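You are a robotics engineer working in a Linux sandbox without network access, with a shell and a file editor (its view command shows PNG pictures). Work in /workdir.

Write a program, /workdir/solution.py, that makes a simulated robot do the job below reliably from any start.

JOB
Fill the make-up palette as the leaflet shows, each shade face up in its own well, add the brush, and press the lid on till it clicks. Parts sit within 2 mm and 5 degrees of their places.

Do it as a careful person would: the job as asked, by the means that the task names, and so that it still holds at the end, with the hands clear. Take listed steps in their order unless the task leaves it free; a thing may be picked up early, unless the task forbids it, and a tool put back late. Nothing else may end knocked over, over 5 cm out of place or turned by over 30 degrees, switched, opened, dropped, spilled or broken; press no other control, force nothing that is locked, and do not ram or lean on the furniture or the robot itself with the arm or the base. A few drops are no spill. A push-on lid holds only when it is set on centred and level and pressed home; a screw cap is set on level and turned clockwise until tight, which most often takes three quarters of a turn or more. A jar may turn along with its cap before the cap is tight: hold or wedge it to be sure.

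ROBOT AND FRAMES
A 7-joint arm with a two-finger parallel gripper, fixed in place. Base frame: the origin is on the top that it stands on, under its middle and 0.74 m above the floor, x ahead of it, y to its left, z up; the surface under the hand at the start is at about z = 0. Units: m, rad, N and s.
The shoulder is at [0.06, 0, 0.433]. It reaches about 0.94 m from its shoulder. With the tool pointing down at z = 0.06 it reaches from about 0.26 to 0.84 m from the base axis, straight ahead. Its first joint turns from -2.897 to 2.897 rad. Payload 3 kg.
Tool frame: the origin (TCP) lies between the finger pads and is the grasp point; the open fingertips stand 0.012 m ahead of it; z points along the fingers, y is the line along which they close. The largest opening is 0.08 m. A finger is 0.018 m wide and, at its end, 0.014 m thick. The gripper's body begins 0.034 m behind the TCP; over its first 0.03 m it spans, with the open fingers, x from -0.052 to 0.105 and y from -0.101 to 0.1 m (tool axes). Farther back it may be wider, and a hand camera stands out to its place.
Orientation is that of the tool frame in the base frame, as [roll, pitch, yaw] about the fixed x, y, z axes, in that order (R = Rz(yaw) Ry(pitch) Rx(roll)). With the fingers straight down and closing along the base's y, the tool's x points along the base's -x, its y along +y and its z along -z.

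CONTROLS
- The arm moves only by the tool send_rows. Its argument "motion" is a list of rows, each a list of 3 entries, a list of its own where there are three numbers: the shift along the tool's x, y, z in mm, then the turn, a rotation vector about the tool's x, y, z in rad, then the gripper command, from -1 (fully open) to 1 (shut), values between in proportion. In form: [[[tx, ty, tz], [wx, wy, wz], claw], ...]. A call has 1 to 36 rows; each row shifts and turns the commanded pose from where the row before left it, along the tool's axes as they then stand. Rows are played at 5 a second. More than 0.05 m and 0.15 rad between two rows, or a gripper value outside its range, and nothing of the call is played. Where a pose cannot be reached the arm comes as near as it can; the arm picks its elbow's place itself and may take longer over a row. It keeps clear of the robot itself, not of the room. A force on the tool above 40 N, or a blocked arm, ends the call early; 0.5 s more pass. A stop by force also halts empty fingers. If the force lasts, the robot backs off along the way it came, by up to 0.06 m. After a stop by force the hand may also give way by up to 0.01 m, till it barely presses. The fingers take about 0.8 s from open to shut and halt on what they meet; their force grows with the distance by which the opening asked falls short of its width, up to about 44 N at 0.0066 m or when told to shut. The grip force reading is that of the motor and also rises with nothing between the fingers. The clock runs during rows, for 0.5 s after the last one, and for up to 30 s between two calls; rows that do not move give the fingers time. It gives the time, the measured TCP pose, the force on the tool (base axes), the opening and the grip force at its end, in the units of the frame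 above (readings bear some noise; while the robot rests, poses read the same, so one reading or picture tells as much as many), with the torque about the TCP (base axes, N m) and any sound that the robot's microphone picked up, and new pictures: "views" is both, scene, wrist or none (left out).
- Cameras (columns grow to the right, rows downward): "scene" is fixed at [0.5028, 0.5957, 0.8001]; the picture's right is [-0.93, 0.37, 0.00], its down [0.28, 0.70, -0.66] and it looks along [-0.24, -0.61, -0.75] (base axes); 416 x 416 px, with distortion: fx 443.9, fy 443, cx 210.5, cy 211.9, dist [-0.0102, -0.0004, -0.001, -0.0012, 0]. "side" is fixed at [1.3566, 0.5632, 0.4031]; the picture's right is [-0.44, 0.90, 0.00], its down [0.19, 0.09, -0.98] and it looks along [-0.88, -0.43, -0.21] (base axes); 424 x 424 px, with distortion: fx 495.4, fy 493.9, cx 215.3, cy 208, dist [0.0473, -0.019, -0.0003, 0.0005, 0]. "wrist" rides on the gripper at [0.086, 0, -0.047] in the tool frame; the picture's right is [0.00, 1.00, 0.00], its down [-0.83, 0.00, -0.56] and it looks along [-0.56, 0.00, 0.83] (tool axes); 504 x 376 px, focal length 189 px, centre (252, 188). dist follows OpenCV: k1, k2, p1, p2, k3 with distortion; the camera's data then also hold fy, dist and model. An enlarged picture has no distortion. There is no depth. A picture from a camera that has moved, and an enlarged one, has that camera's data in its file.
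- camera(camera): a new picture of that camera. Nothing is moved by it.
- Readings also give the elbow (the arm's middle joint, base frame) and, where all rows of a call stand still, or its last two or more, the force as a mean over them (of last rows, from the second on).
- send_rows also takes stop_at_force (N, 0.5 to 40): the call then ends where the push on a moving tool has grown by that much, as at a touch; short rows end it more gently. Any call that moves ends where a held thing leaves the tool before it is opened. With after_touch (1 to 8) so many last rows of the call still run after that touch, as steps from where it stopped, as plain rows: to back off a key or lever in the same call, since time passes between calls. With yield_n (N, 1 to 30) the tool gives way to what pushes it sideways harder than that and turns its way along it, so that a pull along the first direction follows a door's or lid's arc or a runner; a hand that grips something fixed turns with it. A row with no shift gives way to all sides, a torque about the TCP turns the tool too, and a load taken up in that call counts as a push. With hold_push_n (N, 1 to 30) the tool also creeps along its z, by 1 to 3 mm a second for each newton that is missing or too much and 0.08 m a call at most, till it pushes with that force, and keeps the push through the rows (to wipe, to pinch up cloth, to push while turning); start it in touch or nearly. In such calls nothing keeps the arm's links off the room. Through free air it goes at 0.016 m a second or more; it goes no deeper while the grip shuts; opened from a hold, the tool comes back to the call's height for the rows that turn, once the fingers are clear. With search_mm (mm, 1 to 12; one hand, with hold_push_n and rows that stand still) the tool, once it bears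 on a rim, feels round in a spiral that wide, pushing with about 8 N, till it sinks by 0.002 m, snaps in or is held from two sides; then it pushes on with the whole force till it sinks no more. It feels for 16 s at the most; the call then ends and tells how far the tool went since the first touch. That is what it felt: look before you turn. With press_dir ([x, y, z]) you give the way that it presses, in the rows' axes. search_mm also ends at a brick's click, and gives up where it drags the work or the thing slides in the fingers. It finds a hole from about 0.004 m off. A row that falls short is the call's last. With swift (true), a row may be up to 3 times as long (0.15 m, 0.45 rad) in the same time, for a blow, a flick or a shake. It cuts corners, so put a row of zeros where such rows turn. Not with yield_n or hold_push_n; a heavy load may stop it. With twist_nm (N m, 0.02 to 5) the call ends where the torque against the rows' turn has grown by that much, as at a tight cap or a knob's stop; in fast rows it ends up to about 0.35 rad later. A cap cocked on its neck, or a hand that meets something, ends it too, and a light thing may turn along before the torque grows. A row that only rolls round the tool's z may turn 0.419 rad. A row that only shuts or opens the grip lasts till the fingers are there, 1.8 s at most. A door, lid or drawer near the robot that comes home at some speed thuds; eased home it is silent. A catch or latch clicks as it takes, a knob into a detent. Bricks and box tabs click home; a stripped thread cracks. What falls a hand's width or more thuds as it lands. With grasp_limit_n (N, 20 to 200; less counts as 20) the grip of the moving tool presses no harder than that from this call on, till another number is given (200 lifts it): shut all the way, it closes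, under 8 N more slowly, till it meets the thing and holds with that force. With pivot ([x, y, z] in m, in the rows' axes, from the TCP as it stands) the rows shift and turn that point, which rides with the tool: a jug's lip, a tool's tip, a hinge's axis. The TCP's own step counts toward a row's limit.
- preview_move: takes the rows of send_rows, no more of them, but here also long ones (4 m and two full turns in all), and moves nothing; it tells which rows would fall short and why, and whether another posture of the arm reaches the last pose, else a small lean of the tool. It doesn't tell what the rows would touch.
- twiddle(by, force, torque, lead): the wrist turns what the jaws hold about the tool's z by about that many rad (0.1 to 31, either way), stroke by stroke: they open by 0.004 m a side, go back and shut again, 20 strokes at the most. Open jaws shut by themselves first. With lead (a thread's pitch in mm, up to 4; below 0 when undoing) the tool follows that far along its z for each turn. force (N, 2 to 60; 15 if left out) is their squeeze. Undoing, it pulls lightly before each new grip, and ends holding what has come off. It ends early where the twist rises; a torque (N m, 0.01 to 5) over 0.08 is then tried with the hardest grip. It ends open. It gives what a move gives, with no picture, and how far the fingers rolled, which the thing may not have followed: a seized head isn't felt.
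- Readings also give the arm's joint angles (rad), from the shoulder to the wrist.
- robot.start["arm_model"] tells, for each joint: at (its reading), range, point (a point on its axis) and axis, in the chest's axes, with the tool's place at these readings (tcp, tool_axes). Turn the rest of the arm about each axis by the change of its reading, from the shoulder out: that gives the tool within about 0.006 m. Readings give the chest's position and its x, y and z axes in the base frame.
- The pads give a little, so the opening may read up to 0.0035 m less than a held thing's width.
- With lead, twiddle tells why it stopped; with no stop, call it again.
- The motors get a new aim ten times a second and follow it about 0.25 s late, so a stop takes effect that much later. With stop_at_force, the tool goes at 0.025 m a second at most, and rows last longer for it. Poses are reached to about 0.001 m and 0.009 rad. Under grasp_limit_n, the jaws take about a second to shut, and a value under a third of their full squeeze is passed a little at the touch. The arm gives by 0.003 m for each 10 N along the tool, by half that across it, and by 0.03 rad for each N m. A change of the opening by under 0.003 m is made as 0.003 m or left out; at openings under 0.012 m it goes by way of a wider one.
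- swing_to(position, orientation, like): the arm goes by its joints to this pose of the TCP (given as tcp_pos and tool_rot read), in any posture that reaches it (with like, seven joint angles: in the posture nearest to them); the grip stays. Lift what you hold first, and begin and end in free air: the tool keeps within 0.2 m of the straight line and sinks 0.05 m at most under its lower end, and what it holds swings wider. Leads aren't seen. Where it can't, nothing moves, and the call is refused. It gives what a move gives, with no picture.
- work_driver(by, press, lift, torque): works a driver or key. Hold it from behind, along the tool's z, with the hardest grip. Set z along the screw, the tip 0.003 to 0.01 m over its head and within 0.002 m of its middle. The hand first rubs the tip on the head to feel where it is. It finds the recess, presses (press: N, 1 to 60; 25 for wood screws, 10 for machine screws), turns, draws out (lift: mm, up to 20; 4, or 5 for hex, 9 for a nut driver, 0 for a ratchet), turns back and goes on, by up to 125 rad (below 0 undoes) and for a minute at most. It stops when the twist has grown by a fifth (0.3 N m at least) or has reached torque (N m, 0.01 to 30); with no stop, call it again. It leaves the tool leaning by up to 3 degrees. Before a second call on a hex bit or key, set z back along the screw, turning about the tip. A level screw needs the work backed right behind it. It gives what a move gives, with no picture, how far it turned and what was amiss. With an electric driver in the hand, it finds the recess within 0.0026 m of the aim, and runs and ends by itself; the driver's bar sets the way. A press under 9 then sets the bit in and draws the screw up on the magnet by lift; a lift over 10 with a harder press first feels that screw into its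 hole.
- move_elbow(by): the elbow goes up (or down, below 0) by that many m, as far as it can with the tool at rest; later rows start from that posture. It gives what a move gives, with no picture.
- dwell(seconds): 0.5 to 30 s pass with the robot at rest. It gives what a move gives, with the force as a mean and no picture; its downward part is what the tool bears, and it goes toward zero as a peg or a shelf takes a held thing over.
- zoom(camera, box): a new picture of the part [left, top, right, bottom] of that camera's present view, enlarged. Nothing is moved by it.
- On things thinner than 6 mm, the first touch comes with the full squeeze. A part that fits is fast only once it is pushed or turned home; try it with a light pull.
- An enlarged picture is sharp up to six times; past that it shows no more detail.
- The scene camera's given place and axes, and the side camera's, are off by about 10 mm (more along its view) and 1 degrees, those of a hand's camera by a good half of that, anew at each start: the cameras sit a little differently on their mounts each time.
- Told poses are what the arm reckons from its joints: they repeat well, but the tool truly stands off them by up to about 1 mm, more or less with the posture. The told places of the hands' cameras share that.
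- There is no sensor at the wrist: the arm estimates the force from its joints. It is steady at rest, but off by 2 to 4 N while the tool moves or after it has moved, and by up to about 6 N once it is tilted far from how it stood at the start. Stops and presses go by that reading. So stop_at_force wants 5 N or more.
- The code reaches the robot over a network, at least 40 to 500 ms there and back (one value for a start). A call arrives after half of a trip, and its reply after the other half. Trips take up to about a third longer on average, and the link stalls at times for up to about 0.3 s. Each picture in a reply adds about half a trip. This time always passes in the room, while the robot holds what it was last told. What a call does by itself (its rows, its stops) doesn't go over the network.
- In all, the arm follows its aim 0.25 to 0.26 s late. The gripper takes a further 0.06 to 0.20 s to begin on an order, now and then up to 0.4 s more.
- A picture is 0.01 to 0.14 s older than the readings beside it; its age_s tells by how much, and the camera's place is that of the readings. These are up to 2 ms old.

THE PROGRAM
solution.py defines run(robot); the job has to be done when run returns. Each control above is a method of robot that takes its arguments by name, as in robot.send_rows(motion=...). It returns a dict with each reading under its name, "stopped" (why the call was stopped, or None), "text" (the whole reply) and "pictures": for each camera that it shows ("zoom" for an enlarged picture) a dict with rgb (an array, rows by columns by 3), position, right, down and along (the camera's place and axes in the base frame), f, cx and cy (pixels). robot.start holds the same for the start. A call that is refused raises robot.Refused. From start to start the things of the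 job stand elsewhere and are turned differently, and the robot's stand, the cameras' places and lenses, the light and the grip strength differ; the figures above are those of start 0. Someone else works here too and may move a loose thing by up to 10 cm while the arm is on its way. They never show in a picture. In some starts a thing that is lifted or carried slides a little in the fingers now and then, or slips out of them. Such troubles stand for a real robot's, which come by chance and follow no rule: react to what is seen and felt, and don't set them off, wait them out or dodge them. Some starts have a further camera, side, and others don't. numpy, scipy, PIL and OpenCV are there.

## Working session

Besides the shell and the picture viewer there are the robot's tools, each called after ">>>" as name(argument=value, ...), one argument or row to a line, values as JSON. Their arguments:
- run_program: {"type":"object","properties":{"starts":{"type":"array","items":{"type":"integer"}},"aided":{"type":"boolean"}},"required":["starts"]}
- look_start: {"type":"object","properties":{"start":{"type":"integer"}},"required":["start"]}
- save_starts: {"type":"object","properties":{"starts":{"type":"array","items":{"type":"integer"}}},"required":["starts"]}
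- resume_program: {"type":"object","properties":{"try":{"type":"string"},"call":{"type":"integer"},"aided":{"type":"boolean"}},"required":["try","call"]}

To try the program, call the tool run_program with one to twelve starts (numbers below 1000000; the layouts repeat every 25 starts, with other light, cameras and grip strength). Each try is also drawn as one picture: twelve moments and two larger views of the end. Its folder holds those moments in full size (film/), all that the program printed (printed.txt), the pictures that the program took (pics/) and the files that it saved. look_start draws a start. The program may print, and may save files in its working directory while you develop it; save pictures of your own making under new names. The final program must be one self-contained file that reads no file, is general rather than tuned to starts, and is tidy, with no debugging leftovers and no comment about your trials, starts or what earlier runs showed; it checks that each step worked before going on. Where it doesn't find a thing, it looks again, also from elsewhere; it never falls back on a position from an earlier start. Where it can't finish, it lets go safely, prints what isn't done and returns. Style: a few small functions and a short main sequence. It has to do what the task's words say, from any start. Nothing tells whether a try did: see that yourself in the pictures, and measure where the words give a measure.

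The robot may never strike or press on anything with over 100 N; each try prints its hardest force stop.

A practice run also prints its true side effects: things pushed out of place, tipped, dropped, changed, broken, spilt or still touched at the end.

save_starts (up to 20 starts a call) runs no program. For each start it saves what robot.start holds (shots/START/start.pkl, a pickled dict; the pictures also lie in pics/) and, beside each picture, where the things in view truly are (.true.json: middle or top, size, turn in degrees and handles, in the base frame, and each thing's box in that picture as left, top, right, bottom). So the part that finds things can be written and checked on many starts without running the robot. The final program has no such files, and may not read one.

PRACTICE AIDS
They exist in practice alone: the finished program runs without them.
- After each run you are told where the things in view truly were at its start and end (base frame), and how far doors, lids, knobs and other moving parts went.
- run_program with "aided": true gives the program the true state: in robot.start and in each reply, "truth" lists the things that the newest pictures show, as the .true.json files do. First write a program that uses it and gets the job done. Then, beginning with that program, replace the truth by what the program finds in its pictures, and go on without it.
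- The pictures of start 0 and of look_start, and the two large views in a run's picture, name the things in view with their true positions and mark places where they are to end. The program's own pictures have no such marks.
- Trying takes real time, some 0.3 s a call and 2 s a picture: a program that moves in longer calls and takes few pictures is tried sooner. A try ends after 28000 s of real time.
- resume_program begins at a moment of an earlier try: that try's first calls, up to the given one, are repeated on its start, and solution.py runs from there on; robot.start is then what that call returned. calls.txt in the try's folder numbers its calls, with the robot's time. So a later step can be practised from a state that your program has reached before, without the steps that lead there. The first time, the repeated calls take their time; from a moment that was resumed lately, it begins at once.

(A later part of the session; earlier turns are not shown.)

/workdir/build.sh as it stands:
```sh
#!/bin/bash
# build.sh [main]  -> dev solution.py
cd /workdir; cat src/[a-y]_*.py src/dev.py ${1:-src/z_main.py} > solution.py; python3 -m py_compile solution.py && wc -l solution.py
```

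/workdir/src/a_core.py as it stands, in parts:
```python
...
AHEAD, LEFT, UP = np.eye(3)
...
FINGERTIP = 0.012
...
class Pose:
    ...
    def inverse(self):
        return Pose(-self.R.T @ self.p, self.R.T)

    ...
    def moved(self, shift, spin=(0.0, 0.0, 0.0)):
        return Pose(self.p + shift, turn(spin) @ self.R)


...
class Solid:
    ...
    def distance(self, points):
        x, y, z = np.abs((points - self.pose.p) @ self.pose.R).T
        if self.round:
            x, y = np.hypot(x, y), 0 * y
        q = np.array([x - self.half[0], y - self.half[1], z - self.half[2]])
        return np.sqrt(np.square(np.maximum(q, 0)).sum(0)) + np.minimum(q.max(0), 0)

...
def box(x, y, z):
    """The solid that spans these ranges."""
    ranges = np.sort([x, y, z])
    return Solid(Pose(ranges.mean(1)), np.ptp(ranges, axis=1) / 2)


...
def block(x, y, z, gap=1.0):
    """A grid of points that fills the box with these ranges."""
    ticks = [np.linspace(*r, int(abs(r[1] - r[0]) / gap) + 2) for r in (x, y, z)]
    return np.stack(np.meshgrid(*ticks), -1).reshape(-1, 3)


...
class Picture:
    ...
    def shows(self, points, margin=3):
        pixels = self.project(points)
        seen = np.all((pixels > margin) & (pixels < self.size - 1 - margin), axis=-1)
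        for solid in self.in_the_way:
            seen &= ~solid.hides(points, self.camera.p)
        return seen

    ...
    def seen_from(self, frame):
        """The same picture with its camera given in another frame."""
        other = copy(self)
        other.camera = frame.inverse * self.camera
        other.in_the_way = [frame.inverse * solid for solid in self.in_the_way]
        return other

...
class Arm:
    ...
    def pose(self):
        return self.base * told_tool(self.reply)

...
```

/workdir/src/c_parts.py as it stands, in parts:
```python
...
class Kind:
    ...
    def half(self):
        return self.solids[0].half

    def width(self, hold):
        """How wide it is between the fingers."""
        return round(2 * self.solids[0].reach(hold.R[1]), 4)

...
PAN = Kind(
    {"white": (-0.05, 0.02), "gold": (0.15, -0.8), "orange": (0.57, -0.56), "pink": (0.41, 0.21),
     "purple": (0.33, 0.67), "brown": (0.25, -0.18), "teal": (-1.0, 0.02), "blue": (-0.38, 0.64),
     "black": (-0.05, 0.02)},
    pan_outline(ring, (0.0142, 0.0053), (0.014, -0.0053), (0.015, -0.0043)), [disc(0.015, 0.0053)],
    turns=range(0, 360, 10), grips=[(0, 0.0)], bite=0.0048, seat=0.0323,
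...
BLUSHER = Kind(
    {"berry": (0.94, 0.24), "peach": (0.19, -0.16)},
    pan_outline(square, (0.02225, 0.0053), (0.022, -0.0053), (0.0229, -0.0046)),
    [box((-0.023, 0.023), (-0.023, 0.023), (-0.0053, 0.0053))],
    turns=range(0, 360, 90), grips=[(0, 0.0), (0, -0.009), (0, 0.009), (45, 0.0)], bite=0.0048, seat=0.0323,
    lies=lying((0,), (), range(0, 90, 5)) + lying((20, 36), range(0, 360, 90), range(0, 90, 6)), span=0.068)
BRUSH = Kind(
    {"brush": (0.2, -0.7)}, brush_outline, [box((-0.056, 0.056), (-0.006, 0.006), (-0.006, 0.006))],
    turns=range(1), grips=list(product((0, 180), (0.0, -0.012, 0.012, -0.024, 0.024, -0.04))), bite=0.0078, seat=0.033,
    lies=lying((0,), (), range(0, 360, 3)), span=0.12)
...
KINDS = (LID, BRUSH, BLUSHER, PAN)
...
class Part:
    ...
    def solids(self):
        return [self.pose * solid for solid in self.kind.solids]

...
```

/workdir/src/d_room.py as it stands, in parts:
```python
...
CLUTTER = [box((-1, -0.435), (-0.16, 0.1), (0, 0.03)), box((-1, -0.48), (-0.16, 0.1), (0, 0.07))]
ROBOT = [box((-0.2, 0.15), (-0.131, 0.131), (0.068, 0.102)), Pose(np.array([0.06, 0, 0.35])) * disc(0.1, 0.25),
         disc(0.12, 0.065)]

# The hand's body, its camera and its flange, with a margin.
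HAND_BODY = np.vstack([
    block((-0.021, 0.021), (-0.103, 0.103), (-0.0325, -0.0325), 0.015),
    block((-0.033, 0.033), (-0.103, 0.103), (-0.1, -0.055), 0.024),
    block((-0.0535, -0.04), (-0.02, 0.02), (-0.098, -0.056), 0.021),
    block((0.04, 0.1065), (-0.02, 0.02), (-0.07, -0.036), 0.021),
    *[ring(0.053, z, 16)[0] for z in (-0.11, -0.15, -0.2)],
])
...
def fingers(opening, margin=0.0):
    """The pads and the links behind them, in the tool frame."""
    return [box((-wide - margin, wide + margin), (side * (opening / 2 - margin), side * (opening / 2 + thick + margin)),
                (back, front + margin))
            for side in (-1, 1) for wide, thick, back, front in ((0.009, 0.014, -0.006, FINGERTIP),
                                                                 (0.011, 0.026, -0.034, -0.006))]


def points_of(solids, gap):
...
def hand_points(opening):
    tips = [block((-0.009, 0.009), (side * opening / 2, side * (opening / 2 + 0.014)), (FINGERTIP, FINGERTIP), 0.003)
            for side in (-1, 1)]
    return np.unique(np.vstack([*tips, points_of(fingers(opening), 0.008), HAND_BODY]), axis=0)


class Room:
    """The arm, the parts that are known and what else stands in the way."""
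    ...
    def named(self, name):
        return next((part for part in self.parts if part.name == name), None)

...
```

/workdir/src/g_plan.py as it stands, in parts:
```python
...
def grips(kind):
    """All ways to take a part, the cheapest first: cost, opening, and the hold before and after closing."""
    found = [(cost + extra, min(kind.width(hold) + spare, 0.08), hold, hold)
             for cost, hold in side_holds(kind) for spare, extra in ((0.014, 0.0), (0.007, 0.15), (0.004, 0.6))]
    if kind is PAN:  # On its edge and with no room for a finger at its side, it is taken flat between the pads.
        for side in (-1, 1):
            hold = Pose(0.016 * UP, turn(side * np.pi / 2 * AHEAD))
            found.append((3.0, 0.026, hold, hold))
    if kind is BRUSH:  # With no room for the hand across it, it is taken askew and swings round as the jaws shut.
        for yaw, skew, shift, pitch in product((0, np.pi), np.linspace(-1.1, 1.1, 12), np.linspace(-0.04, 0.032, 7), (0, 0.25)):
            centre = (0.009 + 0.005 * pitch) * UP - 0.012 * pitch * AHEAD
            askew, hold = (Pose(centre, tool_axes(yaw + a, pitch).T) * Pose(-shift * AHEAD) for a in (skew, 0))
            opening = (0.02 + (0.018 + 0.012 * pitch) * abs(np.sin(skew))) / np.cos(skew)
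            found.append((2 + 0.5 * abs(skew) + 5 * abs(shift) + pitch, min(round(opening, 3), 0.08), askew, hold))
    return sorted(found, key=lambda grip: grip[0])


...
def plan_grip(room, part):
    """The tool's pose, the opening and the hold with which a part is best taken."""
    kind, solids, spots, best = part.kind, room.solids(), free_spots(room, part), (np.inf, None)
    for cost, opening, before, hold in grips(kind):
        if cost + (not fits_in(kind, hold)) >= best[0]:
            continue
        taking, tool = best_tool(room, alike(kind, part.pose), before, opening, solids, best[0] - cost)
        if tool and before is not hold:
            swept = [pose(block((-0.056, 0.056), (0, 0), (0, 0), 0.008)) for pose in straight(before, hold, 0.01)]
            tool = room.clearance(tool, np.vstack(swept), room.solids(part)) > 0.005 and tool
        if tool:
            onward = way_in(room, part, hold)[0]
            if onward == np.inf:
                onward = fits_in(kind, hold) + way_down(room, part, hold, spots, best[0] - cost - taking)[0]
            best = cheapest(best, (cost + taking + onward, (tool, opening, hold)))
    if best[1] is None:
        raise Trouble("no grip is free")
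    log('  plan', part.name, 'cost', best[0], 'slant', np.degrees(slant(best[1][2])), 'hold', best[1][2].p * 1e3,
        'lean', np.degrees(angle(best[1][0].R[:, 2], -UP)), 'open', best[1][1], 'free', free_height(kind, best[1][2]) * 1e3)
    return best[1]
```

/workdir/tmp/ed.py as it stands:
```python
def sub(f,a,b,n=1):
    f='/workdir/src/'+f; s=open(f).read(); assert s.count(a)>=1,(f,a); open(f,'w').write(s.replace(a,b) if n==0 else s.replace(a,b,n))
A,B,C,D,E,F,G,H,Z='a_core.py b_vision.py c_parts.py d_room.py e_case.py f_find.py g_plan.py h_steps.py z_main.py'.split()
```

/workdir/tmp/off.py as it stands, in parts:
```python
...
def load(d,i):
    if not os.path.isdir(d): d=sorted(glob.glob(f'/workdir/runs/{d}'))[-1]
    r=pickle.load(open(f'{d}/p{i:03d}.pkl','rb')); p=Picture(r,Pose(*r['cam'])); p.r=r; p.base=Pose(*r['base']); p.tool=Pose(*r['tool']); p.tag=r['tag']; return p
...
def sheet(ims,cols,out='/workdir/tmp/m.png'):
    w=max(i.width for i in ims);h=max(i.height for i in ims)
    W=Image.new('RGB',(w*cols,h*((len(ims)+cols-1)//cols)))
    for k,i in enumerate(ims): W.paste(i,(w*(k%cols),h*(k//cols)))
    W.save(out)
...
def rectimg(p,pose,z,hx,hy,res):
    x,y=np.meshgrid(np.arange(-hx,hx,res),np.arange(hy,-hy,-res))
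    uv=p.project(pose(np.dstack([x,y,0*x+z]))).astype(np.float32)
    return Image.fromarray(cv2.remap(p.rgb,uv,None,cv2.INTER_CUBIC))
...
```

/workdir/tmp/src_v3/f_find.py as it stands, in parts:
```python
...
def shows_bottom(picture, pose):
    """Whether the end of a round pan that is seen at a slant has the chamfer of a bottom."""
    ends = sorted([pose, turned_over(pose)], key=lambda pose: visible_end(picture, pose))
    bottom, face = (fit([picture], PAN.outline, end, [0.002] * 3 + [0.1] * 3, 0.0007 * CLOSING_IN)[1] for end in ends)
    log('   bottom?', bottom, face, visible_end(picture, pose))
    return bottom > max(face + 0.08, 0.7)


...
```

View /workdir/tmp/m.png

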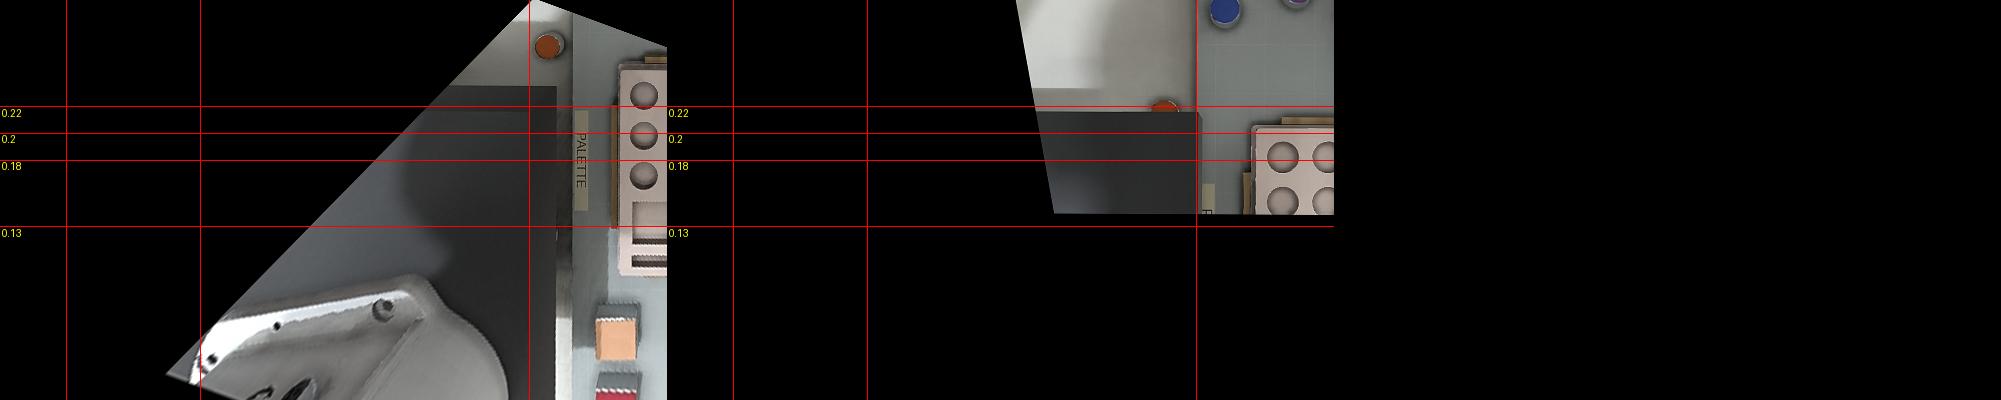

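```bash
cd /workdir; cat > tmp/t1.py <<'E'
exec(open('/workdir/tmp/off.py').read())
ims=[]
for run in ('023_start19','021_start2','022_start7','023_start17','022_start3','022_start6','022_start10','023_start12','023_start15'):
    n=len(glob.glob(f'/workdir/runs/{run}/p*.pkl'))
    P=[load(run,i) for i in range(2,n+1)]
    C=[p for p in P if p.tag and p.shows(p.base([0.147,0.215,0.1]),30) and p.shows(p.base([0.12,0.18,0.1]),10)]
    C.sort(key=lambda p:-p.shows(p.base(block((-0.2,0.15),(0.215,0.215),(0.1,0.1),0.02))).sum())
    for p in C[:2]:
        q=p.seen_from(p.base)
        im=rectimg(q,Pose(np.array([0.0,0.2,0.])),0.101,0.2,0.07,0.0006)
        D=ImageDraw.Draw(im); D.text((2,2),run,fill='yellow')
        for y in (0.216,): 
            v=(0.27-y)/0.0006; D.line([0,v,700,v],fill='red')
        u=(0.147+0.2)/0.0006; D.line([u,0,u,400],fill='red')
        ims.append(im)
sheet(ims[:12],3)
E
python3 tmp/t1.py
```

```text
(no output)
```

View /workdir/tmp/m.png

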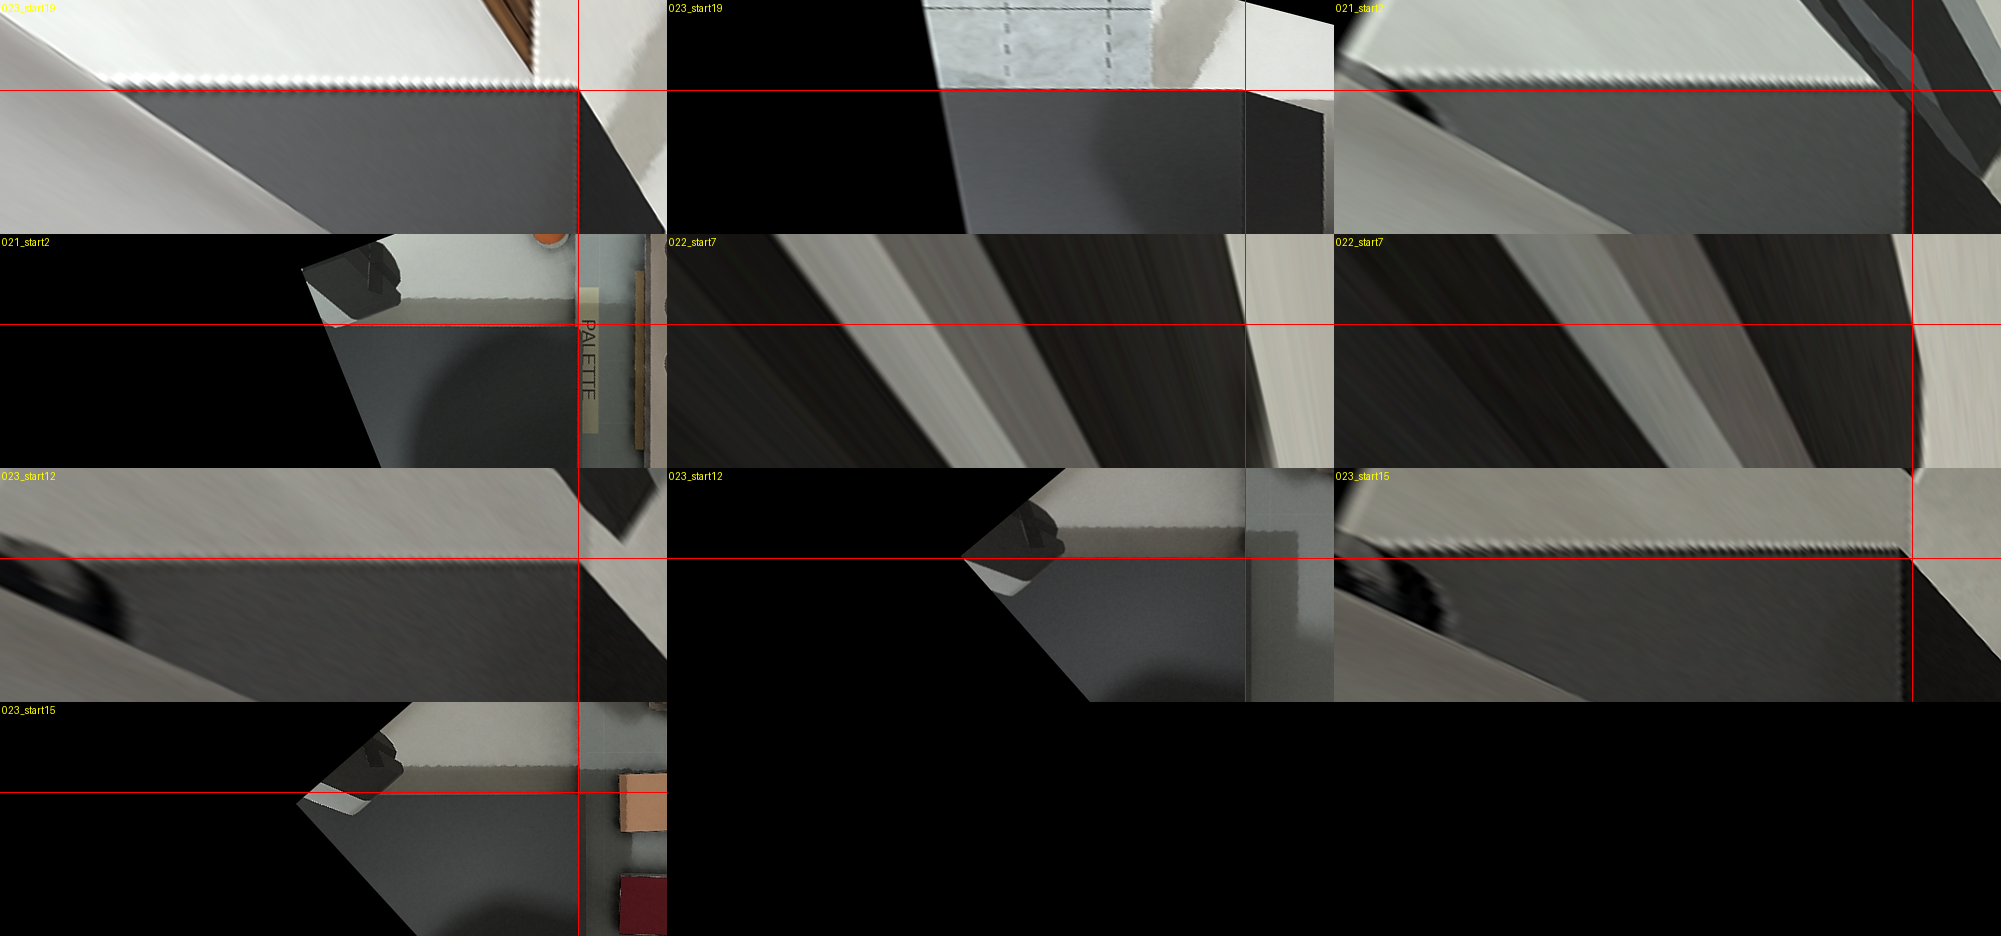

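```bash
cd /workdir; cat tmp/plan_test.py; nproc; ls shots | sort -n | tr '\n' ' '
```

```text
exec(open('/workdir/tmp/off.py').read())
class FakeArm:
    opening=0.08
def room_of(st):
    T=truth0(st)
    if 'empty palette case' in T: b=T['empty palette case']; case=Pose(np.array([*b['centre'][:2],0]),turn(np.radians(b['yaw'])*UP))
    elif 'palette work board' not in T: return None
    else:
        b=T['palette work board']; case=Pose(np.array([*b['centre'][:2],0]),turn(np.radians(b['yaw'])*UP))*Pose(np.array([0,-0.04,0]))
    room=Room.__new__(Room); room.arm=FakeArm(); room.arm.base=case.inverse; room.parts=[]; room.failed=[]; room.held=None
    for k,t in T.items():
        kind=PAN if 'eyeshadow pan' in k else BLUSHER if 'blusher' in k else BRUSH if 'brush' in k else LID if 'lid' in k else None
        if not kind: continue
        pose=room.arm.base*Pose(np.array(t['centre']),turn(np.radians(t['yaw'])*UP)); tilt=np.radians(t['tilt']) if kind in (PAN,BLUSHER) else 0
        if 0.2<tilt<1.3:
            x,y=pose.p[:2]; d=[(abs(x-BOARD[0]),-AHEAD),(abs(x-BOARD[1]),AHEAD),(abs(y-BOARD[2]),-LEFT),(abs(y-BOARD[3]),LEFT)]
            out=min(d,key=lambda e:e[0])[1]; pose=Pose(pose.p,turn(heading(out)*UP)@turn(tilt*LEFT))
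        elif tilt>=1.3: pose=Pose(pose.p,pose.R@turn(tilt*LEFT))
        if kind is LID: pose=pose.moved(0.01*UP)
        room.parts.append(Part(kind,pose,{'small':'brush','clear':'lid'}.get(k.split()[0],k.split()[0])))
    return room
if __name__=='__main__':
  log=lambda *a:None
  for st in map(int,sys.argv[1:]):
    room=room_of(st); out=[]; t0=time.time()
    if not room: continue
    for name in [*PLAN,'lid']:
        part=room.named(name)
        if not part: out.append(name+':?'); continue
        s=f'{name}'+(f'[{np.degrees(part.pose.tilt):.0f}]' if part.pose.tilt>0.1 else '')+':'
        for k in range(4):
            try: tool,op,hold=plan_grip(room,part); direct=way_in(room,part,hold)[1]
            except Trouble: s+='NOGRIP'; break
            s+=f'{np.degrees(np.arctan2(hold.R[0,2],-hold.R[2,2])):.0f}'+('n' if op<part.kind.width(hold)+0.01 else "")+("S" if op>0.07 and part.kind is BRUSH else "F" if part.kind is PAN and op<0.03 else "")+("D" if part.kind.width(hold)>0.05 else "")
            if direct: s+=f'h{free_height(part.kind,hold)*1e3:.0f}'; break
            c,t=way_down(room,part,hold,free_spots(room,part)); p=t*hold; tl=np.degrees(p.tilt); s+=f'>({tl:.0f})'
            R=turn(heading(p.R[:,0])*UP) if tl<60 else turn(heading(p.R[:,2])*UP)@turn((np.pi/2 if tl<120 else np.pi)*LEFT)
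            part.pose=Pose(np.array([*p.p[:2],BOARD_TOP+part.kind.rise(R)]),R)
        part.pose=part.goal; out.append(s)
    print(st,f'{time.time()-t0:.0f}s',' '.join(out),flush=True)
2
0 1 2 3 4 5 6 7 8 9 10 11 12 13 14 15 16 17 18 19 20 21 22 23 24 
```

```bash
cd /workdir; cat > tmp/e.py <<'E'
exec(open('/workdir/tmp/ed.py').read())
sub(D,"box((-0.2, 0.15), (-0.131, 0.131), (0.068, 0.102))","box((-0.23, 0.15), (-0.132, 0.218), (0.067, 0.103))")
sub(G,'''    if kind is PAN:  # On its edge''','''    if kind in (PAN, BLUSHER):  # With no room for the hand right over it, one finger pushes it along as the jaws shut.
        found += [(cost + 1.5, opening + 0.016, hold.moved(side * 0.012 * LEFT), hold)
                  for cost, opening, _, hold in found if opening == kind.width(hold) + 0.014 < 0.064 for side in (-1, 1)]
    if kind is PAN:  # On its edge''')
sub(G,"if tool and before is not hold:","if tool and kind is BRUSH and before is not hold:")
E
python3 tmp/e.py; sed -i 's/+("D" if/+("O" if part.kind in (PAN,BLUSHER) and op>part.kind.width(hold)+0.02 else "")+("D" if/' tmp/plan_test.py; (python3 tmp/plan_test.py 0 1 2 3 4 5 6 7 8 9 10 11 12 > tmp/pa.txt &  python3 tmp/plan_test.py 13 14 15 16 17 18 19 20 21 22 23 24 > tmp/pb.txt; wait); cat tmp/pa.txt tmp/pb.txt | sed 's/ [a-z]*:-\?[0-9]*h[345]\b//g'
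```

```text
0 33s purple[43]:0h4 brown:-10nh3
1 20s brown[43]:0h4
2 23s orange:20Oh4 brown[50]:-20h4 teal[52]:0h4 black[56]:-25h3
3 30s
4 22s brown[58]:-65>(37)0h4 teal[53]:0h4
5 28s white[90]:180F>(90)-35>(25)0h4 peach[38]:0h4
6 41s brush:14Sh3
7 40s purple[56]:-15h4 brown[90]:180F>(90)-35>(25)10h4 blue:-15nh3 black[49]:-20h4
8 19s
9 93s white[177]:-130n>(102)-45>(25)0h4 purple[177]:175>(175)155>(100)90>(35)0h4
10 25s brown[46]:0h4
11 39s white[49]:-65>(40)0h4 purple[177]:160>(105)90>(35)0h4
12 27s white[48]:-60>(40)0h4 berry[33]:0h4 peach[38]:15Oh3
13 25s brown[90]:-40O>(20)0h4 brush:14Sh3
14 37s white[177]:155>(100)90>(35)0h4 brush:0nh4
15 20s teal[44]:-60>(40)0h4 blue[55]:0h4
16 19s
17 56s white[49]:-20h4 orange[55]:-10h4 teal[177]:155>(100)90>(35)10h4 blue:-15h2
18 21s orange[45]:-60>(40)0h4
20 23s white[55]:-60>(32)0h4 blue[49]:0h4 brush:0nh4
21 42s orange[177]:160>(105)90>(35)0h4 teal[46]:0h4
22 36s
23 36s
```

```bash
cd /workdir; cat > tmp/state.py <<'E'
exec(open('/workdir/tmp/off.py').read())
class FakeArm: opening=0.08
def state(run,call):
    s=pickle.load(open(f'/workdir/runs/{run}/s{call:03d}.pkl','rb'))
    room=Room.__new__(Room); room.arm=FakeArm(); room.arm.base=Pose(*s['base']); room.failed=[]
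    part=lambda q: q and Part(KINDS[q[0]],Pose(*q[1]),q[2],q[3])
    room.parts,room.held,room.case_colour,room.case_shift=[part(q) for q in s['parts']],part(s['held']),s['colour'],Pose(*s['shift'])
    return room
E
ls runs/023_start19/s*.pkl | tr '\n' ' ' | sed 's/runs.023_start19.//g' | cut -c1-200; cat > tmp/t1.py <<'E'
exec(open('/workdir/tmp/state.py').read())
c=max(int(f[-8:-4].strip('s/')) for f in glob.glob('/workdir/runs/023_start19/s*.pkl'))
r=state('023_start19',c); t=time.time()
tool,op,hold=plan_grip(r,r.named('orange')); print(time.time()-t, r.arm.base.inverse(tool.p), (r.arm.base.inverse*tool).R.round(2))
E
python3 tmp/t1.py; for f in runs/02[123]*/log.txt; do awk -v f=$f '/shade/{s=$2} /bottom\?/{d=$2-$3; b=$2; e=$4; getline; printf "%s %.2f(%.2f) %s\n", s, d, b, ($1=="FOUND"?$2:"hand")}' $f; done | grep "^white" | sort -k2 -n | awk '{printf "%s:%s  ", $2,$3}'
```

```text
s018.pkl s1013.pkl s1029.pkl s1045.pkl s1061.pkl s1077.pkl s1093.pkl s1109.pkl s1125.pkl s522.pkl s594.pkl s612.pkl s681.pkl s753.pkl s933.pkl s949.pkl s965.pkl s981.pkl s997.pkl 
-0.50(0.49):hand  -0.41(0.57):black  -0.39(0.43):hand  -0.39(0.46):black  -0.39(0.60):black  -0.38(0.43):hand  -0.38(0.58):black  -0.38(0.58):black  -0.37(0.57):black  -0.37(0.58):black  -0.36(0.56):black  -0.36(0.61):black  -0.35(0.59):black  -0.35(0.64):black  -0.34(0.50):hand  -0.34(0.55):black  -0.33(0.63):hand  -0.31(0.54):white  -0.31(0.55):white  -0.30(0.65):black  -0.30(0.68):black  -0.29(0.50):white  -0.29(0.64):hand  -0.29(0.65):black  -0.29(0.67):black  -0.29(0.68):black  -0.28(0.68):black  -0.28(0.68):hand  -0.28(0.69):black  -0.27(0.55):white  -0.27(0.62):hand  -0.27(0.63):hand  -0.27(0.69):black  -0.26(0.67):hand  -0.24(0.55):white  -0.23(0.58):white  -0.23(0.58):white  -0.23(0.64):hand  -0.22(0.59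):hand  -0.20(0.58):hand  -0.20(0.67):hand  -0.20(0.72):hand  -0.19(0.57):white  -0.19(0.59):white  -0.19(0.63):white  -0.16(0.67):hand  -0.15(0.57):white  -0.15(0.73):hand  -0.14(0.54):white  -0.14(0.64):hand  -0.13(0.71):hand  -0.08(0.57):white  -0.08(0.58):white  -0.08(0.72):hand  -0.06(0.66):white  -0.05(0.65):white  -0.05(0.70):white  -0.04(0.50):white  -0.03(0.44):white  -0.03(0.65):white  -0.01(0.64):white  0.00(0.49):white  0.00(0.59):white  0.00(0.62):white  0.01(0.57):white  0.02(0.49):white  0.02(0.66):white  0.03(0.53):white  0.05(0.59):white  0.27(0.88):None  0.31(0.86):None  0.31(0.87):None  0.33(0.79):None  0.41(0.79):None  0.42(0.79):None  0.53(0.84):None  Traceback (most recent call last):
  File "/workdir/tmp/t1.py", line 4, in <module>
    tool,op,hold=plan_grip(r,r.named('orange')); print(time.time()-t, r.arm.base.inverse(tool.p), (r.arm.base.inverse*tool).R.round(2))
                 ~~~~~~~~~^^^^^^^^^^^^^^^^^^^^^
  File "sol", line 1270, in plan_grip
Trouble: no grip is free
```

```bash
cd /workdir; cat > tmp/t1.py <<'E'
exec(open('/workdir/tmp/off.py').read())
ims=[]
for run,i in (('022_start10',87),('022_start10',96)):
    p=load(run,i); q=p.seen_from(p.tool); op=p.r['opening']
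    R=np.array([[0,0,1],[1,0,0],[0,1,0.]])
    res=0.0001
    im=rectimg(q,Pose(np.array([0.009,0,-0.012]),R),0,0.042,0.03,res); D=ImageDraw.Draw(im)
    for s in fingers(op):
        (y0,y1),(z0,z1)=[s.pose.p[k]+np.array([-1,1])*s.half[k] for k in (1,2)]
        D.rectangle([(y0+0.042)/res,(0.018-z1)/res,(y1+0.042)/res,(0.018-z0)/res],outline='red')
    ims.append(im)
sheet(ims,2)
E
python3 tmp/t1.py
```

```text
(no output)
```

View /workdir/tmp/m.png

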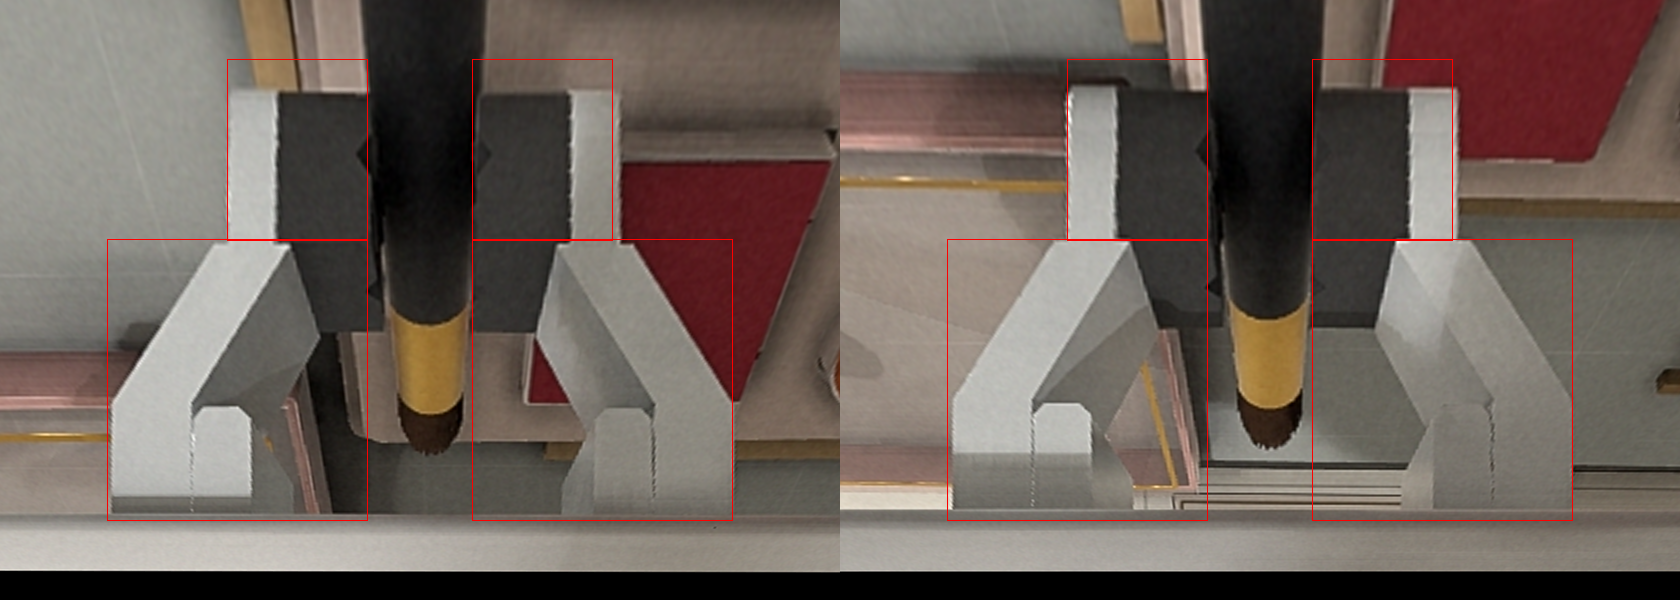

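```bash
cd /workdir; cat > tmp/e.py <<'E'
exec(open('/workdir/tmp/ed.py').read())
sub(D,'''    block((0.04, 0.1065), (-0.02, 0.02), (-0.07, -0.036), 0.021),
''','''    *[block((x, x), (-0.02, 0.02), (z, z), 0.021) for x, z in CAMERA_PROFILE],
''')
sub(D,'''# The hand's body, its camera and its flange, with a margin.
''','''# The hand's body, its camera and its flange, with a margin, and sections of a finger (z, half width, thickness).
CAMERA_PROFILE = ((0.04, -0.064), (0.056, -0.058), (0.073, -0.052), (0.084, -0.044), (0.095, -0.0365),
                  (0.101, -0.046), (0.1065, -0.056), (0.09, -0.073))
FINGER = ((FINGERTIP, 0.009, 0.014), (0.003, 0.009, 0.0145), (-0.005, 0.0105, 0.0155), (-0.013, 0.0105, 0.021),
          (-0.021, 0.0105, 0.026), (-0.028, 0.0105, 0.026))
''')
sub(D,'''    tips = [block((-0.009, 0.009), (side * opening / 2, side * (opening / 2 + 0.014)), (FINGERTIP, FINGERTIP), 0.003)
            for side in (-1, 1)]
    return np.unique(np.vstack([*tips, points_of(fingers(opening), 0.008), HAND_BODY]), axis=0)''','''    sections = [block((-wide, wide), (side * opening / 2, side * (opening / 2 + thick)), (z, z), 0.003 if z > 0.01 else 0.008)
                for side in (-1, 1) for z, wide, thick in FINGER]
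    return np.unique(np.vstack([*sections, HAND_BODY]), axis=0)''')
sub(F,"bottom > max(face + 0.08, 0.7)","bottom > max(face + 0.14, 0.68)")
E
python3 tmp/e.py; cat > tmp/t1.py <<'E'
exec(open('/workdir/tmp/state.py').read())
r=state('023_start19',933); t=time.time(); print(len(hand_points(0.044)))
for k in range(4):
    tool,op,hold=plan_grip(r,r.named('orange')); print(time.time()-t, r.arm.base.inverse(tool.p), (r.arm.base.inverse*tool).R[:,2].round(2),(r.arm.base.inverse*tool).R[:,1].round(2))
    pts=tool(hand_points(op)); print([(k,round(s.distance(pts).min()*1e3,1)) for k,s in enumerate(r.solids()) if s.distance(pts).min()<0.01])
    r.failed.append(tool)
E
python3 tmp/t1.py
```

```text
520
  plan orange cost 3.3245 slant 40.0 hold [-4.0, 0.0, 12.0] lean 40.0 open 0.037 free 2.0861
6.944387674331665 [0.10245677 0.23499512 0.01706368] [ 0.06 -0.64 -0.77] [-1.   -0.09  0.  ]
[(0, np.float64(2.1)), (1, np.float64(1.1)), (11, np.float64(0.8)), (27, np.float64(3.5))]
  plan orange cost 4.4789 slant 45.0 hold [-4.0, 0.0, 11.0] lean 45.0 open 0.06 free 1.0574
16.696175813674927 [0.09000084 0.23199254 0.0159066 ] [ 0.19 -0.68 -0.71] [-0.96 -0.26  0.  ]
[(0, np.float64(1.1)), (1, np.float64(1.0)), (11, np.float64(1.3)), (19, np.float64(2.9)), (27, np.float64(3.0))]
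  plan orange cost 5.3245 slant 40.0 hold [-4.0, 0.0, 12.0] lean 40.0 open 0.037 free 2.0861
26.376917362213135 [0.10245677 0.23499512 0.01706368] [ 0.06 -0.64 -0.77] [-1.   -0.09  0.  ]
[(0, np.float64(2.1)), (1, np.float64(1.1)), (11, np.float64(0.8)), (27, np.float64(3.5))]
  plan orange cost 6.4789 slant 45.0 hold [-4.0, 0.0, 11.0] lean 45.0 open 0.06 free 1.0574
36.49251985549927 [0.09000084 0.23199254 0.0159066 ] [ 0.19 -0.68 -0.71] [-0.96 -0.26  0.  ]
[(0, np.float64(1.1)), (1, np.float64(1.0)), (11, np.float64(1.3)), (19, np.float64(2.9)), (27, np.float64(3.0))]
```

```bash
cd /workdir && ./build.sh && wc -l solution.py src/*.py && python -c "import ast;ast.parse(open('solution.py').read())" && ls runs | tail -20
```

```text
1687 solution.py
  1687 solution.py
   392 src/a_core.py
   112 src/b_vision.py
   124 src/c_parts.py
   201 src/d_room.py
    58 src/dev.py
    79 src/e_case.py
   201 src/f_find.py
   170 src/g_plan.py
   265 src/h_steps.py
    85 src/z_main.py
  3374 total
019_start2
020_start2
021_start2
021_start26
021_start5
021_start7
022_start10
022_start11
022_start12
022_start13
022_start14
022_start3
022_start6
022_start7
023_start12
023_start15
023_start16
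023_start17
023_start18
023_start19
```

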